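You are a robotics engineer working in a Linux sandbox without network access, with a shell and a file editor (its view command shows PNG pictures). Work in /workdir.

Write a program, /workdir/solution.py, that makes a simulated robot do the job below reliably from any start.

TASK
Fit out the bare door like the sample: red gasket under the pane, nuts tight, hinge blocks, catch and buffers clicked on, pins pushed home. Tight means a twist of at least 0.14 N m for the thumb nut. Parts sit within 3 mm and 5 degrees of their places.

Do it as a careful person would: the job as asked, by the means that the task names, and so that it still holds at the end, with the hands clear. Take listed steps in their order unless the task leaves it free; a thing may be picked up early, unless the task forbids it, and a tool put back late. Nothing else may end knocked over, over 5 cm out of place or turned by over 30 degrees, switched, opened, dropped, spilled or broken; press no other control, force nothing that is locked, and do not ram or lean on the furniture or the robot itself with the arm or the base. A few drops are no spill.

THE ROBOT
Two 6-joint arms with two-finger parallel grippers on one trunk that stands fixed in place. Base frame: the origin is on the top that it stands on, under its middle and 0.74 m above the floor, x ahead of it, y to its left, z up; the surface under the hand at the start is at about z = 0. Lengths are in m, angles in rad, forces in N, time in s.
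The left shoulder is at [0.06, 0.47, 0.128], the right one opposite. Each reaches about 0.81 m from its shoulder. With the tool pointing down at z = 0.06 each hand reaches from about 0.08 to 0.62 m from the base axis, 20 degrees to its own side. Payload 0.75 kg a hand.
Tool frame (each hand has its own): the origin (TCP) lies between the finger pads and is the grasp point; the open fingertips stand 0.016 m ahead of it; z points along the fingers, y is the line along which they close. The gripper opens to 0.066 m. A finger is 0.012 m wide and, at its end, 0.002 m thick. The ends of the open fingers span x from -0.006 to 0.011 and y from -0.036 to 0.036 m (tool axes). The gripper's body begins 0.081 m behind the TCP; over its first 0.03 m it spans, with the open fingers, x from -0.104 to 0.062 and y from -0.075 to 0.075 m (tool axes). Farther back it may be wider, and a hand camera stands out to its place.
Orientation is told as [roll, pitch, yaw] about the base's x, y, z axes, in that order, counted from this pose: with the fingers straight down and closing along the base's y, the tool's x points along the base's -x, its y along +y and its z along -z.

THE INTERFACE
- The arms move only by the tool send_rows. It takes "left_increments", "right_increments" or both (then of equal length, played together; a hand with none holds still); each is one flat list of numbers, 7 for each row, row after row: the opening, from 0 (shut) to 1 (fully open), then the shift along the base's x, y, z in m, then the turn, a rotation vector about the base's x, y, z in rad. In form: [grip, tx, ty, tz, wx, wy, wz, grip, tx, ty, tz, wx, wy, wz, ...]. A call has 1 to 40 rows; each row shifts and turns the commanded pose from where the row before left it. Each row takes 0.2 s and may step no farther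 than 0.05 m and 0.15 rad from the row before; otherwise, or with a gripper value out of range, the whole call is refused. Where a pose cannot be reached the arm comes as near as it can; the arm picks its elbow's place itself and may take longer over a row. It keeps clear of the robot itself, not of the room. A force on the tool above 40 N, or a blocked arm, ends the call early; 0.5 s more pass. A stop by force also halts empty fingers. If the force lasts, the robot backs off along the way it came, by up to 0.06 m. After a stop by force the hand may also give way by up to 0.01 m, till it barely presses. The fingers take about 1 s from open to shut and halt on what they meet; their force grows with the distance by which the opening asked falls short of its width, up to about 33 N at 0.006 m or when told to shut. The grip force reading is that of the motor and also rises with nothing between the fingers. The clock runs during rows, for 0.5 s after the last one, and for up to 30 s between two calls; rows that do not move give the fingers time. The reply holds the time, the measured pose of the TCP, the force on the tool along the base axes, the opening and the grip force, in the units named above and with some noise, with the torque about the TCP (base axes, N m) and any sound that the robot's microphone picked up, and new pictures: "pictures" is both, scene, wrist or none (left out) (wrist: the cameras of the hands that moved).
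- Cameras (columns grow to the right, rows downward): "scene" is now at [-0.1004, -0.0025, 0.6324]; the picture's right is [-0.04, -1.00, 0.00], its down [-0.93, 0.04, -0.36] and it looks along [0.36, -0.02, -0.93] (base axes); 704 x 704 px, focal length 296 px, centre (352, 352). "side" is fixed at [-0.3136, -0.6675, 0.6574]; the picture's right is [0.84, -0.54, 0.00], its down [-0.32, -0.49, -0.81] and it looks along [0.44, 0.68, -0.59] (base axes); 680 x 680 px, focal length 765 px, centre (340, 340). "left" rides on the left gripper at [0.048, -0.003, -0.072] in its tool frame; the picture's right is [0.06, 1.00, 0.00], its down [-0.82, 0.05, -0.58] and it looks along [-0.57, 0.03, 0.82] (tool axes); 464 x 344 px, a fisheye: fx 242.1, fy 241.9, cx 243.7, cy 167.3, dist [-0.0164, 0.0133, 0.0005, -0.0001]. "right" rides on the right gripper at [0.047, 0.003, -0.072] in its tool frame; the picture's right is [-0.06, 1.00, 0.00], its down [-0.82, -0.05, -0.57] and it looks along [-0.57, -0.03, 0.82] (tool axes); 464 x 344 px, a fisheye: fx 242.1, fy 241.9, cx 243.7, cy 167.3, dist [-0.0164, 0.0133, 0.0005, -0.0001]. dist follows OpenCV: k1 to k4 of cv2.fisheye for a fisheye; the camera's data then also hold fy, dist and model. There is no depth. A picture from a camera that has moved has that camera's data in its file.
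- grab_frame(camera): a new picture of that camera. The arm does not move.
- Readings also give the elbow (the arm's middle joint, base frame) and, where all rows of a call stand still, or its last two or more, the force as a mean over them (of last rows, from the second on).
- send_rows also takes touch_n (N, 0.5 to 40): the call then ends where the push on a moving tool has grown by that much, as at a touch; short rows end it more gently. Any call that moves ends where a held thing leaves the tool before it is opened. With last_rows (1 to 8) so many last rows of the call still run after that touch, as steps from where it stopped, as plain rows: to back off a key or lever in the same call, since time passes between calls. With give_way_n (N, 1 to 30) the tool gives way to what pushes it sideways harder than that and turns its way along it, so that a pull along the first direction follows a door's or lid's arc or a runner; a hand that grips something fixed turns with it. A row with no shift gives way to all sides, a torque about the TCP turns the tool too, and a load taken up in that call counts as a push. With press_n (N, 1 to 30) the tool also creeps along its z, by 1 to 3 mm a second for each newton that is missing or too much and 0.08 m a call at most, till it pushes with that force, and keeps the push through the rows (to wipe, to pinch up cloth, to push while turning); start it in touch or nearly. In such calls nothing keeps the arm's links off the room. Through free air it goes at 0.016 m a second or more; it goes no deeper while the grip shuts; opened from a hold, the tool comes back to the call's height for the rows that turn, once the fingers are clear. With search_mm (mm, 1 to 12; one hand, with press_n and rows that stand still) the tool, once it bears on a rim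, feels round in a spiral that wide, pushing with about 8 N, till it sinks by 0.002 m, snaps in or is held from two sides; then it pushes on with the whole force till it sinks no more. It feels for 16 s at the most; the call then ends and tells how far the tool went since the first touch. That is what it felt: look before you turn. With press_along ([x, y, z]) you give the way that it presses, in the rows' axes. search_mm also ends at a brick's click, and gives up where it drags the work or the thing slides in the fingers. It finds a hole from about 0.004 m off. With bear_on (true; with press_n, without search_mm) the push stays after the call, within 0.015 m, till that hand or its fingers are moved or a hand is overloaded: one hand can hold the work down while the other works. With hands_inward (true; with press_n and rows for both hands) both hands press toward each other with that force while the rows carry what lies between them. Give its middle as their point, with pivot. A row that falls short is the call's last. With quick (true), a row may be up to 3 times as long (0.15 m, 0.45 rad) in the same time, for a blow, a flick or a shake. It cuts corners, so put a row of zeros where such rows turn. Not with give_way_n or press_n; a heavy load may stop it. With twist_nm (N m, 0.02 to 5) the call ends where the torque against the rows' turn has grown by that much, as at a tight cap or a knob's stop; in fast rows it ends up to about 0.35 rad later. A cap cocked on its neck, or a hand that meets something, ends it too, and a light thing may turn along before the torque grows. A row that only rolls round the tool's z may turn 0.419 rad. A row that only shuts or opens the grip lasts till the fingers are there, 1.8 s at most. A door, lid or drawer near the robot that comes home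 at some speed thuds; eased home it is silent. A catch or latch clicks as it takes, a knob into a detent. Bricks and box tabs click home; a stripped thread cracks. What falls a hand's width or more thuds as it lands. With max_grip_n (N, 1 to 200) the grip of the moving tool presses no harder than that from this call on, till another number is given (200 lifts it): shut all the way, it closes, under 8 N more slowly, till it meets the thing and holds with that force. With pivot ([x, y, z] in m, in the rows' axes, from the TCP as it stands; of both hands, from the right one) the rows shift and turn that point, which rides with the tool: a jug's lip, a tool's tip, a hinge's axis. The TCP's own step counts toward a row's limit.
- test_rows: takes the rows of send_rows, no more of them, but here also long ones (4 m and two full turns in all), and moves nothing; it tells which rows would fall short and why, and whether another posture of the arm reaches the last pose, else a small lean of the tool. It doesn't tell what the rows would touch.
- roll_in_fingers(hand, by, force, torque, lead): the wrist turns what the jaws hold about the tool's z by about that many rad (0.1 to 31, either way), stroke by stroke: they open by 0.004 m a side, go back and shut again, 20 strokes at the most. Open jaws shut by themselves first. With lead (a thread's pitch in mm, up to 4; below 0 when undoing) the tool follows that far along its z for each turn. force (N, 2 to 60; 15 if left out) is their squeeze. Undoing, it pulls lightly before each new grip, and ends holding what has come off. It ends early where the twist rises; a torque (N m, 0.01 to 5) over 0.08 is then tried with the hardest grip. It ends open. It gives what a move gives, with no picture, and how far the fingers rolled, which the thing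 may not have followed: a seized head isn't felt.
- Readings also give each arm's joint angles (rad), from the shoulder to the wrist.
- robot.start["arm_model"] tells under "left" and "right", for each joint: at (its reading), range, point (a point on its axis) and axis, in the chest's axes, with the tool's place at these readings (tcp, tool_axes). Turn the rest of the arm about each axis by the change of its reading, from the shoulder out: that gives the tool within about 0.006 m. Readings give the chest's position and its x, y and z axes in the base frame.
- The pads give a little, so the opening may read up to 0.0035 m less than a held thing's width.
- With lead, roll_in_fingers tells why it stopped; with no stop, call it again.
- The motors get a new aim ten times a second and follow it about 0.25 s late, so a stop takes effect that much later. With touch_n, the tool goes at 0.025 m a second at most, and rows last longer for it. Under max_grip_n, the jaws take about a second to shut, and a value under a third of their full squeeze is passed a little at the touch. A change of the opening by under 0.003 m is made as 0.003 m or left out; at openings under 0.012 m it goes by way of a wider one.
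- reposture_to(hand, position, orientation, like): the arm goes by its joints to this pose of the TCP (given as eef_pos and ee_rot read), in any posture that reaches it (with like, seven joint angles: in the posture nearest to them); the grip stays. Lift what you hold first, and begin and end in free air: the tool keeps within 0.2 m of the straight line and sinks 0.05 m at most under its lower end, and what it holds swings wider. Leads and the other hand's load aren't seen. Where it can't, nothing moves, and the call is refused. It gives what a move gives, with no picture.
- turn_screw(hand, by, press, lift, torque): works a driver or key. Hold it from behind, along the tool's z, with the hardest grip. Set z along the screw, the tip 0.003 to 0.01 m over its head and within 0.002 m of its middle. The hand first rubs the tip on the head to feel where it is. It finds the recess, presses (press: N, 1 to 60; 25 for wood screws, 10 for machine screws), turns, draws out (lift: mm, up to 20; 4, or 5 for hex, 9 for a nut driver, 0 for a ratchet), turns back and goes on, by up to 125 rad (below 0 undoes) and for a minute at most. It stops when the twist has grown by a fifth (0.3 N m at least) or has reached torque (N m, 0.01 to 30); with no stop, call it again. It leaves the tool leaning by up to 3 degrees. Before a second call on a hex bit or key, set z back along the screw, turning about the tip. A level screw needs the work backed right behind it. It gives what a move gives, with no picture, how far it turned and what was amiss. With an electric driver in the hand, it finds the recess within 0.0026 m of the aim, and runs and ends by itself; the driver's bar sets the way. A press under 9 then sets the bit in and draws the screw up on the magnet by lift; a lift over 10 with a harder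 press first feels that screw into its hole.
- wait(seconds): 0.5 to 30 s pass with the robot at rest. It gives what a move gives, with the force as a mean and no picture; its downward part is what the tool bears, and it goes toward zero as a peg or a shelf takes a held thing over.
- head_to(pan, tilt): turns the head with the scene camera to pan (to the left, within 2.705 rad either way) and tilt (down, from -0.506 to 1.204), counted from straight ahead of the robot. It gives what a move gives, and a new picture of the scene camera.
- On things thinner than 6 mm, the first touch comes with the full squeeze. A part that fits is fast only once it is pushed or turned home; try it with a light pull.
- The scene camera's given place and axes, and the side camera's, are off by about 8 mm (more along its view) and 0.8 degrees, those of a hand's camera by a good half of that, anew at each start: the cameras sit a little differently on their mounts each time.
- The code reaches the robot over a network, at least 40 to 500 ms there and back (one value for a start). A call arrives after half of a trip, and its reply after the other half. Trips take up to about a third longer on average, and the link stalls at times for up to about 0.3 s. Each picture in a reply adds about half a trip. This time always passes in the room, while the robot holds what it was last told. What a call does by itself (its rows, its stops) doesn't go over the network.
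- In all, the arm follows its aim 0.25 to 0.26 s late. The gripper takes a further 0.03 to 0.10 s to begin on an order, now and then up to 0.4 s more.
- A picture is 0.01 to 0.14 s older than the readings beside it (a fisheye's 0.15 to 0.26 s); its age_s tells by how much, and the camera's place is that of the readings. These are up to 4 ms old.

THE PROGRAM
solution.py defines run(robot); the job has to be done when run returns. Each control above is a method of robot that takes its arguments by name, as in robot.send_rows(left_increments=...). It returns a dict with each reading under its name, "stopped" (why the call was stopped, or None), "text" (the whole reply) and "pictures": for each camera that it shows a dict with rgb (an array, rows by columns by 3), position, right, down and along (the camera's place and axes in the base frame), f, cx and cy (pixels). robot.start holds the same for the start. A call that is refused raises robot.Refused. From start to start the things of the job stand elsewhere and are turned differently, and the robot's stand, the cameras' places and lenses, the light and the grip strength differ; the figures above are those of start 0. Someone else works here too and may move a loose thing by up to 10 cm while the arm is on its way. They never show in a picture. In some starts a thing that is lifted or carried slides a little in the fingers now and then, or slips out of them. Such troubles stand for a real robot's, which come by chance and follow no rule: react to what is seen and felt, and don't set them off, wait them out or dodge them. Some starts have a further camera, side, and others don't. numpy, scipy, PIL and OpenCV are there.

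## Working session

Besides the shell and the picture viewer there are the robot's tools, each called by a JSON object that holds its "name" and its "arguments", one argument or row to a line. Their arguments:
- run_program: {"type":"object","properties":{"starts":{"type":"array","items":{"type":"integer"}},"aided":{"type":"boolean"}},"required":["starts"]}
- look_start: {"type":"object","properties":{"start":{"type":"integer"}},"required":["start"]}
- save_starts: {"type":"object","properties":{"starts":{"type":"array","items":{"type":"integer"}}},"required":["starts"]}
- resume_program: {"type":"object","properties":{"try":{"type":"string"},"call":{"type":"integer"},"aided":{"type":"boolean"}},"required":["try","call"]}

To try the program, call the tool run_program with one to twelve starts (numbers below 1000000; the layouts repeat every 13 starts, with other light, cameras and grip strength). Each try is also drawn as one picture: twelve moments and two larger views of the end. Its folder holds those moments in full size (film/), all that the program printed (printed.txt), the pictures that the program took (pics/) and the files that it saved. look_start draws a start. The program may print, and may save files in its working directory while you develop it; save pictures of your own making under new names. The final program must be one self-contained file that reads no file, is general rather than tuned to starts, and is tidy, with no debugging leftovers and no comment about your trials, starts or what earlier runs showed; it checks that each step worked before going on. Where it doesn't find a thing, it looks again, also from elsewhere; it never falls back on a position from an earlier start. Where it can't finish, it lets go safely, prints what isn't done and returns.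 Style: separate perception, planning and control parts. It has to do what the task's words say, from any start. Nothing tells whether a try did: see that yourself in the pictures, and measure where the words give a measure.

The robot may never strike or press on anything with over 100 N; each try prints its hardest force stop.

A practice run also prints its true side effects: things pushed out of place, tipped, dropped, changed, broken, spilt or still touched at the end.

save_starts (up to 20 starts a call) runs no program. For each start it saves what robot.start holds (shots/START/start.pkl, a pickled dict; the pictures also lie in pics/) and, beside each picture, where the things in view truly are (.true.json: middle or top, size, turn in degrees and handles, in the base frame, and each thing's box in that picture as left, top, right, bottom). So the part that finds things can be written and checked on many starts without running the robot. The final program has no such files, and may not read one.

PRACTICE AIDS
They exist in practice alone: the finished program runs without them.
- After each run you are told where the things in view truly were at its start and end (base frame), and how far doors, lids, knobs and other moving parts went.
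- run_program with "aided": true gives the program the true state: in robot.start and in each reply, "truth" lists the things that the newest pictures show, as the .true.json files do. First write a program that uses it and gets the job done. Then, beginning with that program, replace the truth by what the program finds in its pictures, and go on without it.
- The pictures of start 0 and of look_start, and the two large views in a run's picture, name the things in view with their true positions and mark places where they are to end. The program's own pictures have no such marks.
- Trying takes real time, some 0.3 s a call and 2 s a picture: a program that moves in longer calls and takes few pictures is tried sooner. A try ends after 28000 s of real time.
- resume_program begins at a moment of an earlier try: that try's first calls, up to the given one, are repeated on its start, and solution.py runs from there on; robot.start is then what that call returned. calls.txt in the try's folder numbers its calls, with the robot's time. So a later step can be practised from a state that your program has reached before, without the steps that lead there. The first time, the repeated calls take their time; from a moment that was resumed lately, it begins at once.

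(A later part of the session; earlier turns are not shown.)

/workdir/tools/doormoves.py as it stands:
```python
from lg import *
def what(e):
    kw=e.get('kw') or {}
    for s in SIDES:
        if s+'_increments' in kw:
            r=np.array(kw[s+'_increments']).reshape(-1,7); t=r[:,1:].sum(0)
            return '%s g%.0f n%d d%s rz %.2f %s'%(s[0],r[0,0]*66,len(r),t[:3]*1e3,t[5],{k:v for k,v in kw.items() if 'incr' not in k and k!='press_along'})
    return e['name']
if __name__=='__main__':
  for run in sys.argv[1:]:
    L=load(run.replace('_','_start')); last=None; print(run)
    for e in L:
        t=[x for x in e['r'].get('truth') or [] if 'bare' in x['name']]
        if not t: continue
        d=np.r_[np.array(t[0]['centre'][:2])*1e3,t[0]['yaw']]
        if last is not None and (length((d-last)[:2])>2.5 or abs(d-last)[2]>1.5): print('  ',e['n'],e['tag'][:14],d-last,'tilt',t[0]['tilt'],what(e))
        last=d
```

```bash
cd /workdir && for s in 46 47; do echo == $s; sed -n '/PLACE left hinge pin at (-80/,$p' runs/016_start$s/notes.txt | grep -v "dip\|held |\|door ok" | head -62 | cut -c1-190; ./py tools/doormoves.py 016_$s; done
```

```text
== 46
[812 1447s] PLACE left hinge pin at (-80, 52) mm on the door
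[820 1463s]   helper miss [-0.4 -1.3 -1.8 -4.0 -2.1  0.3] F [-4.9 -7.3 15.2]
[821 1465s]   helper miss [ -0.4  -1.3  -1.9 -11.5  -5.3  -5.3] F [-4.3 -8.0 23.5]
[825 1470s]   pin before [ 0.0  0.0] [-1.2  1.9 -0.8 12.8  3.6 -0.2] F [ 1.5 -4.8 -2.3]
[826 1471s]   pin touch [  1.3  -4.5   0.8 -18.2  -9.1  -0.0] F [ 0.1 -0.5  1.0]
[827 1474s]   shove 8 gone 14.4 [-3.2 14.0 -0.2] F [ 3.2 -6.4  3.5] helper [-4.3 -8.1 23.5]
[828 1476s]   shove 13 gone 16.6 [-4.7 15.9  0.1] F [  6.0 -17.4  -2.7] helper [-4.0 -6.6 21.2]
[830 1480s]   pin short [-18.2   0.2  -1.8]
[834 1486s]   > send_rows STOP:stopped in row 3 (left hand): the force on the tool passed its limit at 44 N (the readings are from after the stop) (hand on the other arm); the commanded pose
[834 1486s] TROUBLE the left hand was stopped: stopped in row 3 (left hand): the force on the tool passed its limit at 44 N (the readings are from after the stop) (hand on the other arm); th
[843 1497s]   helper miss [-0.8 -1.1 -3.1 -5.1  0.6  1.7] F [-1.5 -4.8 11.8]
[844 1500s]   helper miss [ -0.7  -1.0  -3.0 -19.7  -0.7  -4.5] F [ -2.1 -10.0  25.1]
[847 1503s]   behind [ 0.6 -0.9  0.8 -1.0 -1.1 -1.8] F [ 0.6 -0.8  1.4]
[848 1506s]   shove 12 gone 25.2 [-11.3  23.1  -4.5] F [  5.1 -16.4  -5.9] helper [-2.1 -7.2 22.7]
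[849 1508s]   shove 15 gone 28.0 [-13.9  25.4  -4.1] F [  5.6 -19.7  -7.4] helper [-2.0 -3.1 20.8]
[853 1516s]   SEATED shortfall inf
[857 1524s]   behind [ 0.1 -0.4  0.2  4.7 -0.9 -5.4] F [ 0.6  0.0  1.2]
[858 1527s]   shove 14 gone 33.0 [-15.8  29.9  -5.1] F [  6.5 -19.2  -8.0] helper [-2.6 -1.1 21.9]
[859 1530s]   shove 20 gone 38.5 [-19.3  34.7  -2.8] F [  6.0 -22.4  -7.6] helper [-1.7  1.9 22.1]
[863 1538s]   SEATED shortfall inf
[867 1546s]   behind [ 0.4 -1.0  1.8 -5.5  6.3  0.8] F [ 0.6  1.7  1.8]
[868 1548s]   shove 18 gone 32.8 [-15.8  29.5  -4.1] F [  7.5 -23.2 -10.0] helper [-1.2  3.2 21.6]
[869 1551s]   shove 25 gone 37.5 [-19.0  33.5   1.0] F [  7.6 -29.0  -9.4] helper [-1.1  8.1 20.7]
[873 1559s]   SEATED shortfall inf
[873 1559s] TROUBLE it does not go home
[884 1570s]   helper miss [ -0.9  -1.3  -3.1 -13.5   0.7   3.3] F [-3.4 -8.5 16.0]
[885 1573s]   helper miss [ -1.0  -1.6  -3.2 -24.1  -1.7  -0.6] F [ -2.8 -12.2  24.6]
[888 1579s]   behind [ 0.4  0.1  0.1 -2.0  0.8 -0.2] F [-0.2  1.2  1.9]
[889 1581s]   shove 12 gone 35.0 [-14.8  32.0  -5.3] F [  5.2 -16.1  -7.6] helper [-3.8 -6.8 21.1]
[890 1584s]   shove 15 gone 37.1 [-15.8  34.0  -1.4] F [  6.1 -19.5  -5.1] helper [-2.2 -5.1 22.5]
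[894 1592s]   SEATED shortfall inf
[900 1602s]   behind [ 0.9 -1.1  0.1 -7.9 -4.4  1.4] F [ 0.3  1.6  0.7]
[901 1604s]   shove 14 gone 32.1 [-14.4  29.1  -1.6] F [  6.8 -18.9  -5.1] helper [-2.9 -5.7 22.7]
[902 1607s]   shove 20 gone 38.9 [-18.8  34.8  -1.0] F [  6.9 -22.9  -8.4] helper [-0.5  3.0 20.4]
[906 1615s]   SEATED shortfall inf
[910 1623s]   behind [-0.4 -0.8 -0.4 -3.7 -0.1  2.0] F [-0.7 -0.3  1.0]
[911 1626s]   shove 18 gone 34.4 [-12.8  32.0  -1.3] F [  7.3 -20.0  -5.4] helper [-2.1  1.1 22.5]
[912 1628s]   shove 25 gone 42.5 [-17.7  38.9  -0.1] F [  9.4 -28.4  -9.1] helper [-1.8  8.3 21.2]
[916 1636s]   SEATED shortfall -3.4
[919 1644s] TAKE right hinge pin [ 301.5 -219.2   14.0]
[923 1649s]   locate hinge pin wood sur 0 share 0.95 18/18 0/1 1/4 0/3 16/17 2/2 10/10 3/3 51/51 1/1 13/13 2/2 51/51 [ 0.1 -0.4  0.0  0.0  0.0  3.3]
[924 1649s]   grasp turn 0 lean 0.0 crowd 0.03 1
[925 1653s]   locate hinge pin wood sur 3 share 0.87 11/19 0/3 0/1 0/3 13/19 4/4 6/6 4/4 49/49 0/1 14/14 0/1 49/49 [ 0.1  0.3  0.0  0.0  0.0  5.4]
[928 1657s]   gripped w 4.6 miss [ 1.1  1.6  0.3 -0.4 -4.2 -5.9] F [-2.1 -1.8  3.0]
[930 1659s] PLACE right hinge pin at (80, 52) mm on the door
[938 1676s]   helper miss [ 0.6 -0.2 -1.0  4.6  9.0 -1.6] F [-0.3  7.0  9.1]
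[939 1679s]   > send_rows STOP:stopped in row 10 (left hand): the force on the tool passed its limit at 47 N (the readings are from after the stop); the commanded pose is now the measured on
[939 1679s]   helper miss [-3.5  7.7 -4.5 80.8 49.7 -4.7] F [ 0.7  0.3  0.9]
[943 1683s]   pin before [ 0.0  0.0] [ 1.6 -1.0  1.8 -4.2 -0.6  3.2] F [-1.9 -5.2 -0.1]
[944 1685s]   pin touch [ 1.1  2.2  1.1 13.8 11.2 -4.1] F [ 1.0  8.6 -5.1]
[945 1687s]   shove 8 gone 20.7 [  2.4 -21.1  -0.2] F [ 2.0 13.8 -3.2] helper [ 0.7  0.5  0.6]
[947 1691s]   door REJECTED sur 5 share 0.43 19/20 13/28 0/24 0/2 [ 0.0  0.0  0.0  0.0  0.0  0.0]
[947 1691s]   pin short [-14.3  -7.6  -2.3]
[953 1699s]   behind [ 0.0 -0.0  0.6  1.3 -0.5 -0.3] F [-2.1 -8.3 -0.5]
[954 1702s]   shove 12 gone 25.0 [  1.6 -25.6  -3.4] F [  2.6  13.6   0.1] helper [-0.9  0.2  1.6]
[958 1710s]   SEATED shortfall 0.2
[965 1735s] END
016_46
   325 place thumb nu [-7.0 -7.0  0.0] tilt 0 r g34 n16 d[ 0.0  0.0  0.0] rz 5.69 {'pictures': 'wrist'}
   849 place hinge pi [-2.0  2.0  1.0] tilt 0 l g0 n10 d[ 0.0  0.0  0.0] rz 0.00 {'press_n': 15}
   859 place hinge pi [-3.0  3.0  1.0] tilt 0 l g0 n10 d[ 0.0  0.0  0.0] rz 0.00 {'press_n': 20}
   869 place hinge pi [-2.0  3.0  0.0] tilt 0 l g0 n10 d[ 0.0  0.0  0.0] rz 0.00 {'press_n': 25}
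   902 place hinge pi [-2.0  5.0  1.0] tilt 0 l g0 n10 d[ 0.0  0.0  0.0] rz 0.00 {'press_n': 20}
   912 place hinge pi [-3.0  7.0  1.0] tilt 0 l g0 n10 d[ 0.0  0.0  0.0] rz 0.00 {'press_n': 25}
   945 place hinge pi [-1.0 -3.0 -2.0] tilt 0 r g0 n10 d[ 0.0  0.0  0.0] rz 0.00 {'press_n': 8}
   954 place hinge pi [ 0.0 -3.0 -2.0] tilt 0 r g0 n10 d[ 0.0  0.0  0.0] rz 0.00 {'press_n': 12}
== 47
[731 1300s] PLACE left hinge pin at (-80, 52) mm on the door
[740 1323s]   helper miss [-1.4 -0.9 -0.7 -6.9 -1.4 -0.9] F [-1.3 -5.4  8.8]
[741 1326s]   helper miss [ -1.9  -2.7  -0.2 -49.4  23.8  -2.6] F [ -7.4 -22.2  28.9]
[745 1330s]   pin before [ 0.0  0.0] [ 1.8  0.6  0.4  8.0 -7.3 -6.4] F [ 0.1 -0.6  1.8]
[746 1332s]   pin touch [  1.3  -0.6   1.5 -11.2  10.3  13.3] F [-1.5 -0.5  1.0]
[747 1334s]   shove 8 gone 0.5 [-0.3  0.8 -1.0] F [  2.4 -15.0   1.7] helper [ -5.4 -19.0  29.0]
[748 1337s]   shove 13 gone 11.3 [ 3.7 11.1 -1.4] F [  0.2 -13.6   2.2] helper [ -3.8 -17.0  26.4]
[749 1339s]   shove 15 gone 13.9 [ 2.4 15.0 -1.1] F [ -1.2 -20.8   0.3] helper [ -1.7 -11.7  24.8]
[751 1343s]   pin short [-28.2   2.6  -2.8]
[756 1351s]   behind [ 0.0  0.6  0.3  2.9 -7.7  2.7] F [ 1.1 -2.1  1.9]
[757 1353s]   shove 12 gone 11.7 [ 1.0 13.0 -4.4] F [  1.1 -16.8  -0.5] helper [-3.2 -8.9 25.4]
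[758 1356s]   shove 15 gone 13.3 [ 0.4 15.3 -2.7] F [  0.4 -20.8  -1.3] helper [ -1.1 -10.6  25.1]
[762 1364s]   SEATED shortfall 4.6
[766 1372s]   behind [ 0.1  1.4 -4.0  7.5  1.0  3.7] F [ 0.7 -0.2 11.9]
[767 1375s]   shove 14 gone 24.6 [ 6.9 24.4 -8.6] F [  2.2 -15.9   0.6] helper [-0.5 -6.2 23.8]
[771 1383s]   SEATED shortfall 4.7
[775 1391s]   behind [ 0.1  1.2 -4.1  2.7  8.7  6.0] F [-0.3  0.8  8.7]
[776 1394s]   shove 18 gone 24.7 [ 6.7 24.8 -8.7] F [  2.8 -22.2  -2.6] helper [ 0.3 -4.6 21.5]
[780 1402s]   SEATED shortfall 4.8
[780 1402s] TROUBLE it does not go home
[791 1416s]   helper miss [-1.4 -0.6 -0.7 -7.4 -4.5 -1.9] F [-1.5 -5.2  6.6]
[792 1419s]   helper miss [ -3.2  -5.6   0.0 -72.6  27.7  -2.5] F [ -6.4 -22.3  27.0]
[795 1425s]   behind [ 0.0  0.4 -4.2  7.0  0.9 -0.7] F [ 0.4  0.6  8.0]
[796 1428s]   shove 12 gone 24.3 [ 6.6 24.3 -9.1] F [  0.2 -11.2   2.7] helper [ -5.9 -22.2  28.3]
[800 1436s]   SEATED shortfall 4.8
[804 1444s]   behind [ 0.1  0.2 -3.9  5.5  4.0  2.1] F [  0.2   0.6  10.3]
[805 1447s]   shove 14 gone 24.4 [ 6.5 24.4 -9.1] F [  2.5 -18.4  -2.4] helper [ -4.1 -16.0  25.7]
[809 1455s]   SEATED shortfall 4.6
[813 1463s]   behind [-1.0 -0.1 -4.1  7.1  3.4  3.7] F [ 0.3  1.7  9.0]
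[814 1465s]   shove 18 gone 23.4 [ 6.0 23.5 -6.6] F [  2.2 -20.2  -0.7] helper [ -3.0 -14.1  27.1]
[818 1473s]   SEATED shortfall 4.8
[818 1473s] TROUBLE it does not go home
[830 1490s]   helper miss [ -1.4  -1.3  -0.7 -10.6   1.4   1.3] F [-4.2 -9.0 15.0]
[831 1492s]   helper miss [ -2.7  -5.9  -0.1 -66.5  22.6   9.8] F [ -8.1 -20.6  26.0]
[834 1498s]   behind [ 0.3 -0.5 -4.0  1.0  3.5  2.1] F [-0.8  3.9 10.4]
[835 1501s]   shove 12 gone 23.7 [ 6.9 23.3 -8.6] F [  1.0 -10.4   2.5] helper [ -7.4 -22.6  29.5]
[839 1509s]   SEATED shortfall 4.9
[843 1517s]   behind [-0.2 -0.3 -4.1  5.0  4.9  1.7] F [ 0.6  1.8  9.8]
[844 1520s]   shove 14 gone 23.8 [ 5.6 24.2 -9.3] F [  2.4 -18.3  -2.0] helper [ -4.5 -15.5  24.9]
[848 1528s]   SEATED shortfall 4.9
[852 1536s]   behind [ 0.6 -0.5 -4.3  7.8 -0.2  5.2] F [-1.4  2.1 10.0]
[853 1539s]   shove 18 gone 24.3 [ 7.9 23.3 -6.0] F [  0.9 -20.2  -0.2] helper [ -3.8 -14.9  27.2]
[857 1547s]   SEATED shortfall inf
[857 1547s] TROUBLE it does not go home
[868 1562s]   helper miss [ -0.4   0.2  -2.3   1.2 -11.8   2.3] F [-1.0 -7.7  9.2]
[869 1565s]   helper miss [ -1.0  -3.3  -2.2 -54.0  15.6   7.7] F [ -8.7 -22.5  25.9]
[872 1571s]   behind [ 0.4 -0.7  0.3  3.2  0.6 -4.4] F [ 0.9 -0.2  2.3]
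[873 1574s]   shove 12 gone 30.6 [ 9.9 29.4 -7.4] F [ 1.5 -8.6  1.4] helper [ -7.2 -21.8  28.4]
[874 1576s]   shove 15 gone 36.5 [ 7.0 37.6 -5.3] F [ -0.7 -18.5  -0.7] helper [ -4.7 -14.0  24.3]
[878 1584s]   SEATED shortfall -0.1
[882 1599s] TAKE right hinge pin [ 266.8 -267.4   14.0]
[886 1605s]   locate hinge pin wood sur 2 share 0.97 17/17 0/1 10/12 1/2 17/18 7/7 1/1 53/53 52/52 2/2 10/10 3/3 [   0.2   -0.2   -0.0    0.0    0.0 -113.3]
[887 1605s]   grasp turn 0 lean 0.0 crowd 0.01 1
[888 1609s]   locate hinge pin wood sur 4 share 0.89 15/18 0/4 0/1 0/3 15/19 4/4 6/6 4/4 50/50 0/1 13/14 0/1 48/49 [ 0.2  0.6 -0.0  0.0  0.0 -2.6]
[891 1613s]   gripped w 5.1 miss [ 0.0 -0.4  2.0 -5.1 -1.2 -4.4] F [-1.4 -0.7  5.0]
[893 1615s] PLACE right hinge pin at (80, 52) mm on the door
[901 1632s]   helper miss [ 0.2  0.2 -1.8  7.5 -0.5  1.8] F [-3.2  2.2  8.0]
[902 1635s]   helper miss [ 0.0  0.6 -1.6 24.7  0.3  8.0] F [-5.9 10.1 23.6]
[906 1639s]   pin before [ 0.0  0.0] [ -1.2  -1.7  -0.4 -14.0   3.1   3.1] F [ 2.2  5.6 -2.1]
[907 1641s]   pin touch [ 0.2  1.1  1.2  4.2 -9.6  0.2] F [-0.3  2.5 -2.0]
[908 1643s]   shove 8 gone 18.5 [ -8.0 -16.6  -1.1] F [ 3.5  7.4  3.1] helper [-6.5  8.3 24.0]
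[909 1646s]   shove 13 gone 19.1 [ -8.5 -17.1  -0.9] F [ 6.3 17.7 -2.9] helper [-5.8  8.6 23.7]
016_47
   874 place hinge pi [-1.0  3.0  1.0] tilt 0 l g0 n10 d[ 0.0  0.0  0.0] rz 0.00 {'press_n': 15}
```

```bash
cd /workdir && wc -l src/*.py && cat src/65_fitter.py
```

```text
   213 src/10_base.py
   282 src/20_view.py
   124 src/30_calib.py
   140 src/35_parts.py
   228 src/40_plan.py
   287 src/50_control.py
   167 src/60_skills.py
   525 src/65_fitter.py
   127 src/70_job.py
  2093 total


# ======================================================================================================
# Control: handling the parts
# ======================================================================================================

class Lost(Trouble):
    """A part is not where it should be. If it has strayed, `part` tells about where to look for it."""

    def __init__(self, message, part=None):
        super().__init__(message)
        self.part = part


class Handler:
    """Picks parts up, watches them in the hand and sets them down."""

    GASKET_GRIP = 0.033     # the gasket gives way, so it is held by width

    # Offsets, along and across, at which a part is tried on its guides, one after the other.
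    TRIALS = [(0, 0)] * 3 + [(radius * np.cos(angle), radius * np.sin(angle))
                             for radius, count in ((0.0011, 6), (0.002, 7))
                             for angle in 2 * np.pi * 0.43 * np.arange(count)]

    def __init__(self, rig, lookout):
        self.rig, self.lookout, self.calibration = rig, lookout, rig.calibration
        self.stand = lookout.bench.stand

    def close_in(self, arm, part):
        """Bring the open hand over a part, following it if it is moved. Gives the part and the grasp."""
        kind = part.kind
        for _ in range(4):
            arm.opening, place = FULL_OPENING, part.pose[:3, 3]
            plan = plan_grasp(arm, self.stand, part, height=0.11)
            view = arm.look(*plan[1]) if plan else None
            part = view and self.lookout.recognise(arm, view, part)
            if not part:
                view, part = self.lookout.look_for(arm, kind, place)
            if not part:
                raise Lost(f"the {kind.name} is not where it was seen")
            plan = plan_grasp(arm, self.stand, part, view)
            if not plan:
                raise Trouble(f"the {kind.name} is out of the {arm.side} hand's reach")
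            grasp, route = plan
            note('  grasp turn %.0f lean %.1f crowd %.2f' % (np.degrees(grasp.turn), grasp.lean, crowding(view, part, grasp)), len(route))  #DEV
            arm.opening = grasp.opening
            above = raised(part.pose @ grasp.tool, max(kind.size[2] - kind.tips + 0.012, 0.025))
            found = self.lookout.locate(arm, arm.look(*route, above), part)
            if found:
                return found, grasp
        raise Lost(f"the {kind.name} cannot be made out")

    def take(self, arm, part):
        self.rig.other(arm).park()
        self.rig.robot.tag = 'take ' + part.kind.name; note('TAKE', arm.side, part.kind.name, part.pose[:3, 3] * 1e3)  #DEV
        part, grasp = self.close_in(arm, part)
        kind, goal = part.kind, raised(part.pose @ grasp.tool, arm.overhang)
        arm.aim(goal, FINGERTIPS, 0.005 * UP)
        for _ in range(4):
            arm.steer(FINGERTIPS, goal)
            if arm.miss(goal)[2] > -0.001:
                break
        arm.grip(self.GASKET_GRIP if kind is GASKET else 0)
        note('  gripped w %.1f' % (arm.width * 1e3), 'miss', arm.miss(goal) * 1e3, 'F', arm.force)  #DEV
        planned = inverse(replace(grasp, skew=0).tool)
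        arm.held = nudged(planned, gap(planned, inverse(arm.pose) @ part.pose) * [1, 0, 1, 0, 1, 0])
        if kind.round:
            arm.held = arm.held @ flat(0, 0, 0, grasp.turn)
        arm.grasp, arm.origin = grasp, replace(part, pose=arm.pose @ arm.held)
        self.lookout.bench.forget(part)
        self.check_hold(arm, arm.look(raised(arm.pose, 0.015), hover(arm.pose), step=0.02), doubt=4)

    def check_hold(self, arm, view, doubt=1):
        """See that the part is still in the hand, and how it lies there."""
        def fit(slide, tilt, reaches):
            along_pads = np.abs(arm.held[:3, :3].T)
            spread = np.r_[along_pads @ [slide, 0.0002 * doubt, slide],
                           along_pads @ [0.005, 0.005 if kind is NUT else tilt, 0.005 * doubt]]
            return fit_pose(view, shape, arm.pose @ arm.held, spread, reaches)

        kind, lying = arm.grasp.kind, arm.pose @ arm.held
        shape = replace(kind, size=(kind.size[0], arm.width, kind.size[2])) if kind is GASKET else kind
        still, slid = fit(0.00025 * doubt, 0.005 * doubt, (4, 3, 2)), fit(0.004, 0.15, (14, 7, 4, 2))
        note('  held', *('| %s %s' % (' '.join(fs(f).split(' ', 4)[:4]), f.values * 1e3 if f else '') for f in (still, slid)), 'w %.1f' % (arm.width * 1e3))  #DEV
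        if arm.width < 0.6 * arm.grasp.width or (kind is GASKET and not (still or slid)):
            arm.grasp = None
            raise Lost(f"the {kind.name} has left the hand", Part(kind, flat(*lying[:2, 3], 0, yaw_of(lying)), "mat"))
        margin = 0.08
        if on_door(self.calibration.door, lying[:3, 3], 0.03):  # shadows there mislead, and it is as pale as the catch
            margin = np.inf if kind is CATCH else 0.3
        if slid and slid.share > 0.8 and (not still or still.surprise > 25 or slid.share > still.share + margin):
            note('  SLID')  #DEV
            arm.held = arm.held @ nudged(np.eye(4), slid.values)
        elif still and still.share > 0.8:
            arm.held = arm.held @ nudged(np.eye(4), still.values)

    def goal(self, arm, pose):
        """The tool's pose that has the held part at a pose in the door's frame."""
        return self.calibration.door @ pose @ inverse(arm.held)

    def short_of(self, arm, pose):
        """The held part's place in the frame of its seat."""
        return (inverse(self.calibration.door @ pose) @ arm.pose @ arm.held)[:3, 3]

    def present(self, arm, seat, short):
        """Bring the part to a shift short of its seat, looking at the door and at the part. Gives the seat's pose."""
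        self.rig.robot.tag = 'place ' + seat.kind.name; note('PLACE', arm.side, seat)  #DEV
        for _ in range(3):
            plan = plan_seating(arm, self.stand, self.calibration.door, seat, arm.held)
            if not plan:
                raise Trouble(f"the {arm.side} hand cannot get there")
            pose = seat.pose(plan[0])
            near = pose @ frame(short)
            if self.glance(arm, *plan[1][:-1], hover(self.goal(arm, near))) and self.glance(arm, self.goal(arm, near)):
                return pose
            self.lookout.find_door(arm)
        raise Trouble("the door cannot be made out")

    def glance(self, arm, *goals):
        view = arm.look(*goals, step=0.03 if len(goals) > 1 else 0.015)
        seen = self.lookout.see_door(arm, view)
        self.check_hold(arm, view)
        return seen

    def enter(self, arm, seat, pose):
        """Lower the part onto its guides, trying beside the spot until it goes in."""
        depth = min(0.45 * seat.entry, 0.0035)
        for number, trial in enumerate(self.TRIALS):
            if number % 5 == 1:
                self.calibration.doubt(self.calibration.DOOR, 0.001, 0.01)
                self.glance(arm, self.goal(arm, raised(pose, seat.entry + 0.01)))
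            if number == 2 and seat.kind is not PANE:
                self.feel_guides(arm, seat, pose)
            foot, rim = arm.held[:3, 3], self.goal(arm, pose @ frame((*trial, seat.entry)))
            if number < 3 or number % 5 == 1:
                arm.aim(rim, foot, 0.003 * UP)
            else:
                arm.steer(foot, raised(rim, 0.003))
            entered = arm.sink(foot, raised(rim, -depth))
            note('  enter', np.array(trial) * 1e3, 'at', self.short_of(arm, pose) * 1e3, 'tilt', arm.miss(rim)[3:] * 1e3, 'F', arm.force)  #DEV
            if entered:
                return
        raise Trouble("it does not go in")

    def feel_guides(self, arm, seat, pose):
        """Set the part down on top of its guides, well beside the spot, to learn how low it truly hangs."""
        foot = arm.held[:3, 3]
        top = self.goal(arm, frame((0, -0.0045 * np.sign(seat.place[1] + 1e-6), seat.entry)) @ pose)
        arm.move(raised(arm.pose, 0.012), step=0.006)
        arm.aim(top, foot, 0.008 * UP)
        if not arm.sink(foot, raised(top, -0.005)):
            error = self.short_of(arm, pose)[2] + 0.0005 - seat.entry
            note('  FELT error %.1f' % (error * 1e3))  #DEV
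            arm.held = arm.held @ frame((0, 0, -error))
        arm.move(raised(arm.pose, 0.006), step=0.006)

    def lower(self, arm, pose):
        """Lower the part until it rests."""
        for _ in range(8):
            height = self.short_of(arm, pose)[2]
            arm.move(self.goal(arm, raised(pose, max(height - 0.007, -0.002))), step=0.003)
            note('  lower', self.short_of(arm, pose) * 1e3, 'F', arm.force)  #DEV
            now = self.short_of(arm, pose)[2]
            if now < 0 or (height - now < 0.001 and (height < 0.004 or arm.force[2] > 8)):
                return

    @staticmethod
    def release(arm, spare=0.008):
        opening, arm.grasp = arm.grasp.width + spare, None
        arm.grip(opening)

    def look_over(self, arm, seat):
        """Bring the empty hand to above a seat, and look down at the door."""
        here, door = arm.pose, self.calibration.door
        route = [raised(here, 0.02)] * int(here[2, 3] < 0.07) + [arm.lifted(0.09)]
        if length(apply(door, seat.place)[:2] - here[:2, 3]) > 0.06:
            plan = plan_seating(arm, self.stand, door, seat, inverse(Grasp(seat.kind).tool))
            if not plan:
                raise Trouble(f"the {arm.side} hand cannot get there")
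            arm.move(*plan[1])
            route = [arm.lifted(0.09)]
        return self.lookout.look_at_door(arm, *route, step=0.012)

    def pass_on(self, arm, taker):
        """Lay the part on the pane for the taker. Gives it as it lies there."""
        kind = arm.grasp.kind
        seat = passing_seat(kind, self.calibration.door, arm, taker)
        self.lower(arm, self.present(arm, seat, (0, 0, 0.026)))
        lying = arm.pose @ arm.held
        self.release(arm, 0.01)
        arm.move(raised(arm.pose, 0.02), hover(arm.pose), step=0.012)
        return Part(kind, flat(*lying[:2, 3], 0, yaw_of(lying)) @ kind.lying_on("green"), "green")

    def put_back(self, arm):
        """Lay the part down where it was taken from. Gives it as it lies there."""
        goal = arm.origin.pose @ inverse(arm.held)
        route = plan_route(arm, self.stand, goal, arm.opening)
        if route:
            arm.move(*route, raised(goal, 0.015))
            arm.aim(goal, FINGERTIPS, 0.005 * UP)
        else:
            goal = raised(arm.pose, -(arm.pose @ arm.held)[2, 3])
        arm.sink(FINGERTIPS, raised(goal, 0.001))
        self.release(arm)
        arm.move(raised(arm.pose, 0.02), hover(arm.pose), step=0.012)
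        return arm.origin


# ======================================================================================================
# Control: fitting the parts
#
# Each way of fitting has two steps: put, which leaves the held part on its seat, and finish, which makes
# it fast and checks it, and may be repeated.
# ======================================================================================================

class Laying(Handler):
    """The gasket, the pane and the glazing bars."""

    def put(self, arm, seat):
        pose = self.present(arm, seat, (0, 0, max(seat.entry + 0.007, STUD_Z + 0.006 - seat.place[2])))
        self.calibration.window_open = False
        if seat.kind is GASKET:
            self.spring_in(arm, pose)
        else:
            self.enter(arm, seat, pose)
            self.lower(arm, pose)
            self.release(arm)

    def spring_in(self, arm, pose):
        """Let the gasket spring open between its guides. In the window, the opening fingers would catch the door."""
        foot = arm.held[:3, 3]
        goal = self.goal(arm, raised(pose, 0.0035 + np.clip(TIP + arm.overhang - foot[2], 0, 0.0025)))
        arm.aim(raised(goal, 0.004), foot, 0.007 * UP)
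        arm.steer(foot, raised(goal, 0.004))
        arm.steer(foot, goal)
        note('  gasket at', self.short_of(arm, pose) * 1e3, 'F', arm.force)  #DEV
        self.release(arm, 0.005)
        wide = arm.opening
        for rise in (0.003, 0.006, 0.009, 0.012):
            if arm.width > wide - 0.01:
                return
            note('  CAUGHT w %.1f' % (arm.width * 1e3), arm.miss(goal) * 1e3)  #DEV
            arm.grip(self.GASKET_GRIP - 0.002)
            arm.move(raised(goal, rise), step=0.003)
            arm.grip(wide)

    def finish(self, arm, seat):
        view = self.look_over(arm, seat)
        for again in (False, True):
            if again:
                view = self.lookout.look_at_door(arm, self.lookout.over_door(arm, 0, 0.03, 0.1, -0.7))
            pose = self.calibration.door @ seat.pose()
            fit = fit_pose(view, seat.kind, pose, [0.002, 0.002, 0.002, 0.03, 0.03, 0.03], (8, 4, 2))
            note('  SEATED', fs(fit), fit.values * 1e3 if fit else '')  #DEV
            if fit and fit.share > 0.55 and np.all(np.abs(fit.values) < [0.0027, 0.0027, 0.003, 0.08, 0.04, 0.05]):
                return
        pose = pose @ nudged(np.eye(4), fit.values if fit else np.zeros(6))
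        raise Lost("it does not lie in its place", Part(seat.kind, pose, "steel", propped=True))


class Clicking(Handler):
    """The hinge blocks, the catch and the buffers."""

    def snaps(self, arm, forces):
        """Press down, harder each time, until a snap is heard."""
        for force in forces:
            if self.rig.heard("snap"):
                break
            arm.press(force)
            note('  press', force, 'z %.1f' % (1e3 * arm.pose[2, 3]), 'F', arm.force)  #DEV
        arm.press(1)
        return self.rig.heard("snap")

    def put(self, arm, seat):
        pose = self.present(arm, seat, (0, 0, 0.018))
        self.rig.sounds.clear()
        self.enter(arm, seat, pose)
        self.snaps(arm, (15, 21))
        note('  relaxed', self.short_of(arm, pose) * 1e3, 'F', arm.force)  #DEV
        self.release(arm, 0.007)

    def finish(self, arm, seat):
        """If it has not snapped on yet, press it from above with shut fingers."""
        self.look_over(arm, seat)
        if not self.rig.heard("snap"):
            top = apply(self.calibration.door @ seat.pose(), (0, 0, seat.kind.size[2] + arm.overhang))
            goal = hand_pose(*top, yaw_of(arm.pose @ FINGERS_DOWN)) @ frame(-FINGERTIPS)
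            arm.opening = 0
            arm.move(raised(goal, 0.015), step=0.012)
            snapped = arm.touch(raised(goal, 0.002)) and self.snaps(arm, (21, 27, 33))
            note('  pressed from above', snapped, arm.miss(goal) * 1e3)  #DEV
            arm.move(raised(arm.pose, 0.015), hover(arm.pose), step=0.015)
            if not snapped:
                raise Lost("it does not snap on", Part(seat.kind, self.calibration.door @ seat.pose(), "steel"))


class Screwing(Handler):
    """The thumb nuts. Twists are counted beyond the drag of the wrist and of the thread."""

    TIGHT, AMPLE = 0.14, 0.2    # N m; weak fingers slip before the twist is ample, and then try several times
    TURNS = 6                   # about as many lie between the thread's start and the glazing bar
    OPENING = 0.034

    def __init__(self, rig, lookout):
        super().__init__(rig, lookout)
        self.stroke = None      # the least and the greatest roll of the wrist
        self.turned, self.drags, self.twists, self.stiff = 0.0, [0.07], [], False

    def put(self, arm, seat):
        self.present(arm, seat, (0, 0, 0.02))
        self.stroke = first, last = plan_stroke(arm, self.stand)
        note('  stroke %.2f %.2f' % (first, last))  #DEV
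        if last - first < 1.5:
            raise Trouble("there is no room to turn it")
        arm.roll_to(min(first + 2.6, last), still=1)
        arm.find_axis(first)
        pose = seat.pose(yaw_of(inverse(self.calibration.door) @ arm.pose @ arm.held))
        self.glance(arm, self.goal(arm, raised(pose, 0.02)))
        self.enter(arm, seat, pose)
        if self.short_of(arm, pose)[2] > 0.0058 and arm.force[2] < 5:
            arm.steer(arm.held[:3, 3], self.goal(arm, raised(pose, 0.004)))
        arm.ease_off()
        arm.grasp, self.turned, self.twists, self.stiff = None, 0.0, [], False

    @property
    def tight(self):
        best = max(self.twists, default=0)
        return best > self.AMPLE or len(self.twists) >= (3 if best > 1.2 * self.TIGHT else 5)

    def finish(self, arm, seat):
        """Run the nut down its stud, stroke by stroke, and tighten it."""
        def say(text): note('  ', text, (inverse(self.calibration.door @ seat.pose()) @ arm.pose @ frame((0, 0, TIP)))[:3, 3] * 1e3 - [0, 0, arm.overhang * 1e3], 'lean', arm.pose[:2, 2] * 1e3, 'roll %.2f' % arm.roll, 'F', arm.force, 'Tz %.3f' % arm.torque[2], 'w %.1f' % (arm.width * 1e3))  #DEV
        say('rests')  #DEV
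        if not self.grips(arm) and self.height(arm, seat) is None:
            raise Lost("it is not on its stud", Part(NUT, self.calibration.door @ seat.pose(), "steel"))
        first, last = self.stroke
        for _ in range(int(2 * np.pi * (self.TURNS + 2) / (last - first)) + 7):
            if self.tight:
                break
            if not self.grips(arm):
                self.grip_anew(arm, seat, first)
                say('regripped')  #DEV
            if not self.stiff:
                self.stiff = bool(arm.roll_to(last, 0.2, twist_nm=0.1)["stopped"])
                say('stopped' if self.stiff else 'turned')  #DEV
                self.drags += [arm.torque[2]] * (not self.stiff)
            if self.stiff and arm.roll < last - 0.5:
                self.tighten(arm)
            self.turned += arm.roll - first
            self.let_go(arm, seat)
        else:
            raise Trouble("it does not get tight")
        height = self.height(arm, seat)
        note('  SEATED turns %.2f' % (self.turned / 2 / np.pi), 'twists', np.array(self.twists) * 1e3)  #DEV
        if self.turned < 2 * np.pi * (self.TURNS - 0.7) and (height is None or height > 0.0025):
            self.twists = []
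            raise Trouble("it jams before it is down")
        if max(self.twists) < self.TIGHT:
            print(f"The {seat} slips in the fingers at {max(self.twists):.2f} N m.")

    @staticmethod
    def grips(arm):
        return arm.opening == 0 and arm.width > 0.6 * NUT.size[0]

    def height(self, arm, seat):
        """Look from above how high the nut stands over the glazing bar. None if it is not on its stud."""
        arm.opening = self.OPENING
        view = self.look_over(arm, seat)
        for again in (False, True):
            if again:
                view = self.lookout.look_at_door(arm, hover(arm.pose @ flat(0.015, 0), 0.11))
            pose = raised(self.calibration.door @ seat.pose(), 0.002)
            fit = fit_pose(view, NUT, pose, [3e-4, 3e-4, 0.004, 0.005, 0.005, 0], (8, 4, 2))
            note('  nut height', fs(fit), fit.values * 1e3 + [0, 0, 2, 0, 0, 0] if fit else '')  #DEV
            if fit and fit.share > 0.5:
                return 0.002 + fit.values[2]
        return None

    def tips_over_bar(self, arm, seat, height, point):
        """The upright pose that has a point of the tool on the stud's axis, at a height over the glazing bar."""
        place = apply(self.calibration.door, seat.place) + UP * (height + arm.overhang)
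        return hand_pose(*place, yaw_of(arm.pose @ FINGERS_DOWN)) @ frame(-point)

    def let_go(self, arm, seat):
        """Open the fingers and lift them well off the glazing bar; first off the nut if they have slipped from it."""
        arm.ease_off()
        if not self.grips(arm):
            arm.move(raised(arm.pose, 0.02), step=0.008)
        arm.grip(self.OPENING)
        rise = arm.miss(self.tips_over_bar(arm, seat, 0.011, TIP * UP))[2]
        if rise > 0.003:
            arm.steer(TIP * UP, raised(arm.pose, rise))

    def grip_anew(self, arm, seat, roll):
        """Roll back, and shut the fingers round the nut again, wherever the door has crept.

        To spin it, it is taken on the wrist's axis; to tighten it, deep in the middle of the pads."""
        self.calibration.doubt(self.calibration.DOOR, 0.001, 0.01)
        if not self.lookout.see_door(arm, arm.view(arm.roll_to(roll, still=2, pictures="wrist"))):
            self.look_over(arm, seat)
        point, height = (FINGERTIPS, 0.005) if self.stiff else (TIP * UP, 0.0065)
        goal = self.tips_over_bar(arm, seat, height, point)
        miss = arm.miss(goal, point)
        lean = miss[3:5] - arm.fine_turns(miss[:3], miss[5], point)[1]
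        if length(lean) > 0.03 or length(miss[:2]) > 0.006 or miss[2] < -0.02:
            arm.move(raised(arm.pose, max(0.018 + miss[2], 0)), step=0.008)
            arm.aim(goal, point, 0.018 * UP)
            arm.steer(point, raised(goal, 0.016))
        for _ in range(4):
            miss = arm.miss(goal, point)
            note('    centre', miss * 1e3)  #DEV
            if length(miss[:2]) < 0.0009 and abs(miss[2]) < 0.0025:
                break
            arm.steer(point, raised(goal, -miss[2] * (abs(miss[2]) < 0.0025)))
        arm.grip(0)
        if not self.grips(arm):
            raise Trouble("the fingers miss it")

    def tighten(self, arm):
        """Turn on in small steps, until the twist is ample or the fingers have slipped over one of the nut's edges."""
        felt, twist = [], 0.0
        while len(felt) < 17 and twist < self.AMPLE and arm.roll < 2.95 and self.grips(arm):
            arm.roll_to(arm.roll + 0.04, still=1)
            felt.append(arm.torque[2] - np.median(self.drags))
            twist = max(twist, np.sum(felt[-3:]) / 3)
        note('   felt', np.round(np.array(felt) * 1e2).astype(int), 'twist %.3f' % twist, 'drag %.3f' % np.median(self.drags), 'w %.1f' % (arm.width * 1e3))  #DEV
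        if twist > 0.09:
            self.twists.append(twist)
        elif self.grips(arm) and not self.twists:
            self.stiff = False


class Pinning(Handler):
    """The hinge pins. The other hand holds the door down while a pin is pushed."""

    def __init__(self, rig, lookout):
        super().__init__(rig, lookout)
        self.shortfall = 0.0    # how far the pin has still to go

    def hold_door(self, arm, seat, other):
        """Press the door down by its other hinge block, leaning away from the other hand's pose."""
        door, end = self.calibration.door, -np.sign(seat.place[0])
        spot = apply(door, (end * 0.102, seat.place[1], FLOOR_Z + BLOCK.size[2]))
        plan = plan_hold(arm, self.stand, spot, other)
        if not plan:
            raise Trouble("no hand can hold the door down")
        goal, route = plan
        arm.opening = 0
        self.lookout.see_door(arm, arm.look(*route, raised(goal, 0.02)))
        goal = self.calibration.door @ inverse(door) @ goal
        if not arm.touch(raised(goal, arm.overhang)):
            raise Trouble("the other hand misses the hinge block")
        note('  helper miss', arm.miss(goal) * 1e3, 'F', arm.force)  #DEV
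        arm.press(20, unit(0.3 * end * door[:3, 0] - UP), rows=10, bear_on=True)
        note('  helper miss', arm.miss(goal) * 1e3, 'F', arm.force)  #DEV

    def shove(self, arm, along, forces, distance):
        """Push along a direction with one force after the other, until the hand has gone the distance."""
        start = apply(arm.pose, FINGERTIPS)
        for force in forces:
            arm.press(force, along, rows=10)
            note('  shove', force, 'gone %.1f' % (1e3 * (apply(arm.pose, FINGERTIPS) - start) @ along), (apply(arm.pose, FINGERTIPS) - start) * 1e3, 'F', arm.force, 'helper', self.rig.other(arm).force)  #DEV
            if (apply(arm.pose, FINGERTIPS) - start) @ along > distance:
                break
        arm.press(1, along)

    def put(self, arm, seat):
        """Find the hole with the pin's tip, and push the pin in as far as the fingers let it."""
        pose = self.present(arm, seat, (-seat.entry - 0.006, 0, 0))
        self.hold_door(self.rig.other(arm), seat, self.goal(arm, pose @ flat(-seat.entry, 0)))
        self.glance(arm, arm.pose)
        for trial in self.TRIALS:
            tip, along = apply(arm.held, (PIN_TIP, 0, PIN.size[2] / 2)), (self.calibration.door @ pose)[:3, 0]
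            rim = self.goal(arm, pose @ frame((-seat.entry, *trial)))
            arm.aim(rim, tip, -0.004 * along)
            arm.steer(tip, frame(-0.002 * along) @ rim)
            note('  pin before', np.array(trial) * 1e3, arm.miss(rim, tip) * 1e3, 'F', arm.force)  #DEV
            arm.steer(tip, frame(0.005 * along) @ rim)
            note('  pin touch', arm.miss(rim, tip) * 1e3, 'F', arm.force)  #DEV
            self.shove(arm, along, (8, 13, 15), 0.02 + arm.miss(rim, tip)[:3] @ along)
            self.calibration.doubt(self.calibration.DOOR, 0.003, 0.02)
            self.glance(arm, arm.pose)
            self.shortfall = -self.short_of(arm, pose)[0]
            note('  pin short', self.short_of(arm, pose) * 1e3)  #DEV
            if self.shortfall < seat.entry - 0.009:
                self.release(arm)
                return
            arm.move(self.goal(arm, pose @ flat(-seat.entry - 0.007, 0)), step=0.004)
        raise Trouble("it does not go in")

    def finish(self, arm, seat):
        """Push the pin home from behind its head."""
        helper = self.rig.other(arm)
        for forces in ((12, 15), (14, 20), (18, 25)):
            self.look_over(arm, seat)
            home = self.calibration.door @ seat.pose() @ flat(-0.031, 0, arm.overhang) @ Grasp(PIN).tool
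            along = (self.calibration.door @ seat.pose())[:3, 0]
            behind = frame(-(self.shortfall + 0.005) * along) @ home
            if helper.pose[2, 3] > CARRY_Z:
                self.hold_door(helper, seat, behind)
            arm.opening = 0
            arm.move(hover(behind), raised(behind, 0.018), step=0.02)
            arm.aim(behind, FINGERTIPS, 0.005 * UP)
            arm.steer(FINGERTIPS, behind)
            note('  behind', arm.miss(behind) * 1e3, 'F', arm.force)  #DEV
            self.shove(arm, along, forces, self.shortfall + 0.01)
            back = frame(-0.005 * along) @ arm.pose
            arm.move(back, raised(back, 0.03), step=0.008)
            self.shortfall = min(self.measure(arm, seat), seat.entry - 0.012)
            if self.shortfall < 0.002:
                helper.press(1)
                helper.move(raised(helper.pose, 0.03), step=0.012)
                return
        raise Trouble("it does not go home")

    def measure(self, arm, seat):
        """How far the pin has still to go."""
        plan = plan_pin_view(arm, self.stand, self.calibration.door, seat)
        if not plan:
            raise Trouble("it cannot be looked at")
        arm.opening = FULL_OPENING
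        view = self.lookout.look_at_door(arm, *plan[1], plan[0])
        shortfall = pin_shortfall(view, self.calibration.door @ seat.pose())
        note('  SEATED shortfall %.1f' % (shortfall * 1e3))  #DEV
        return shortfall
```

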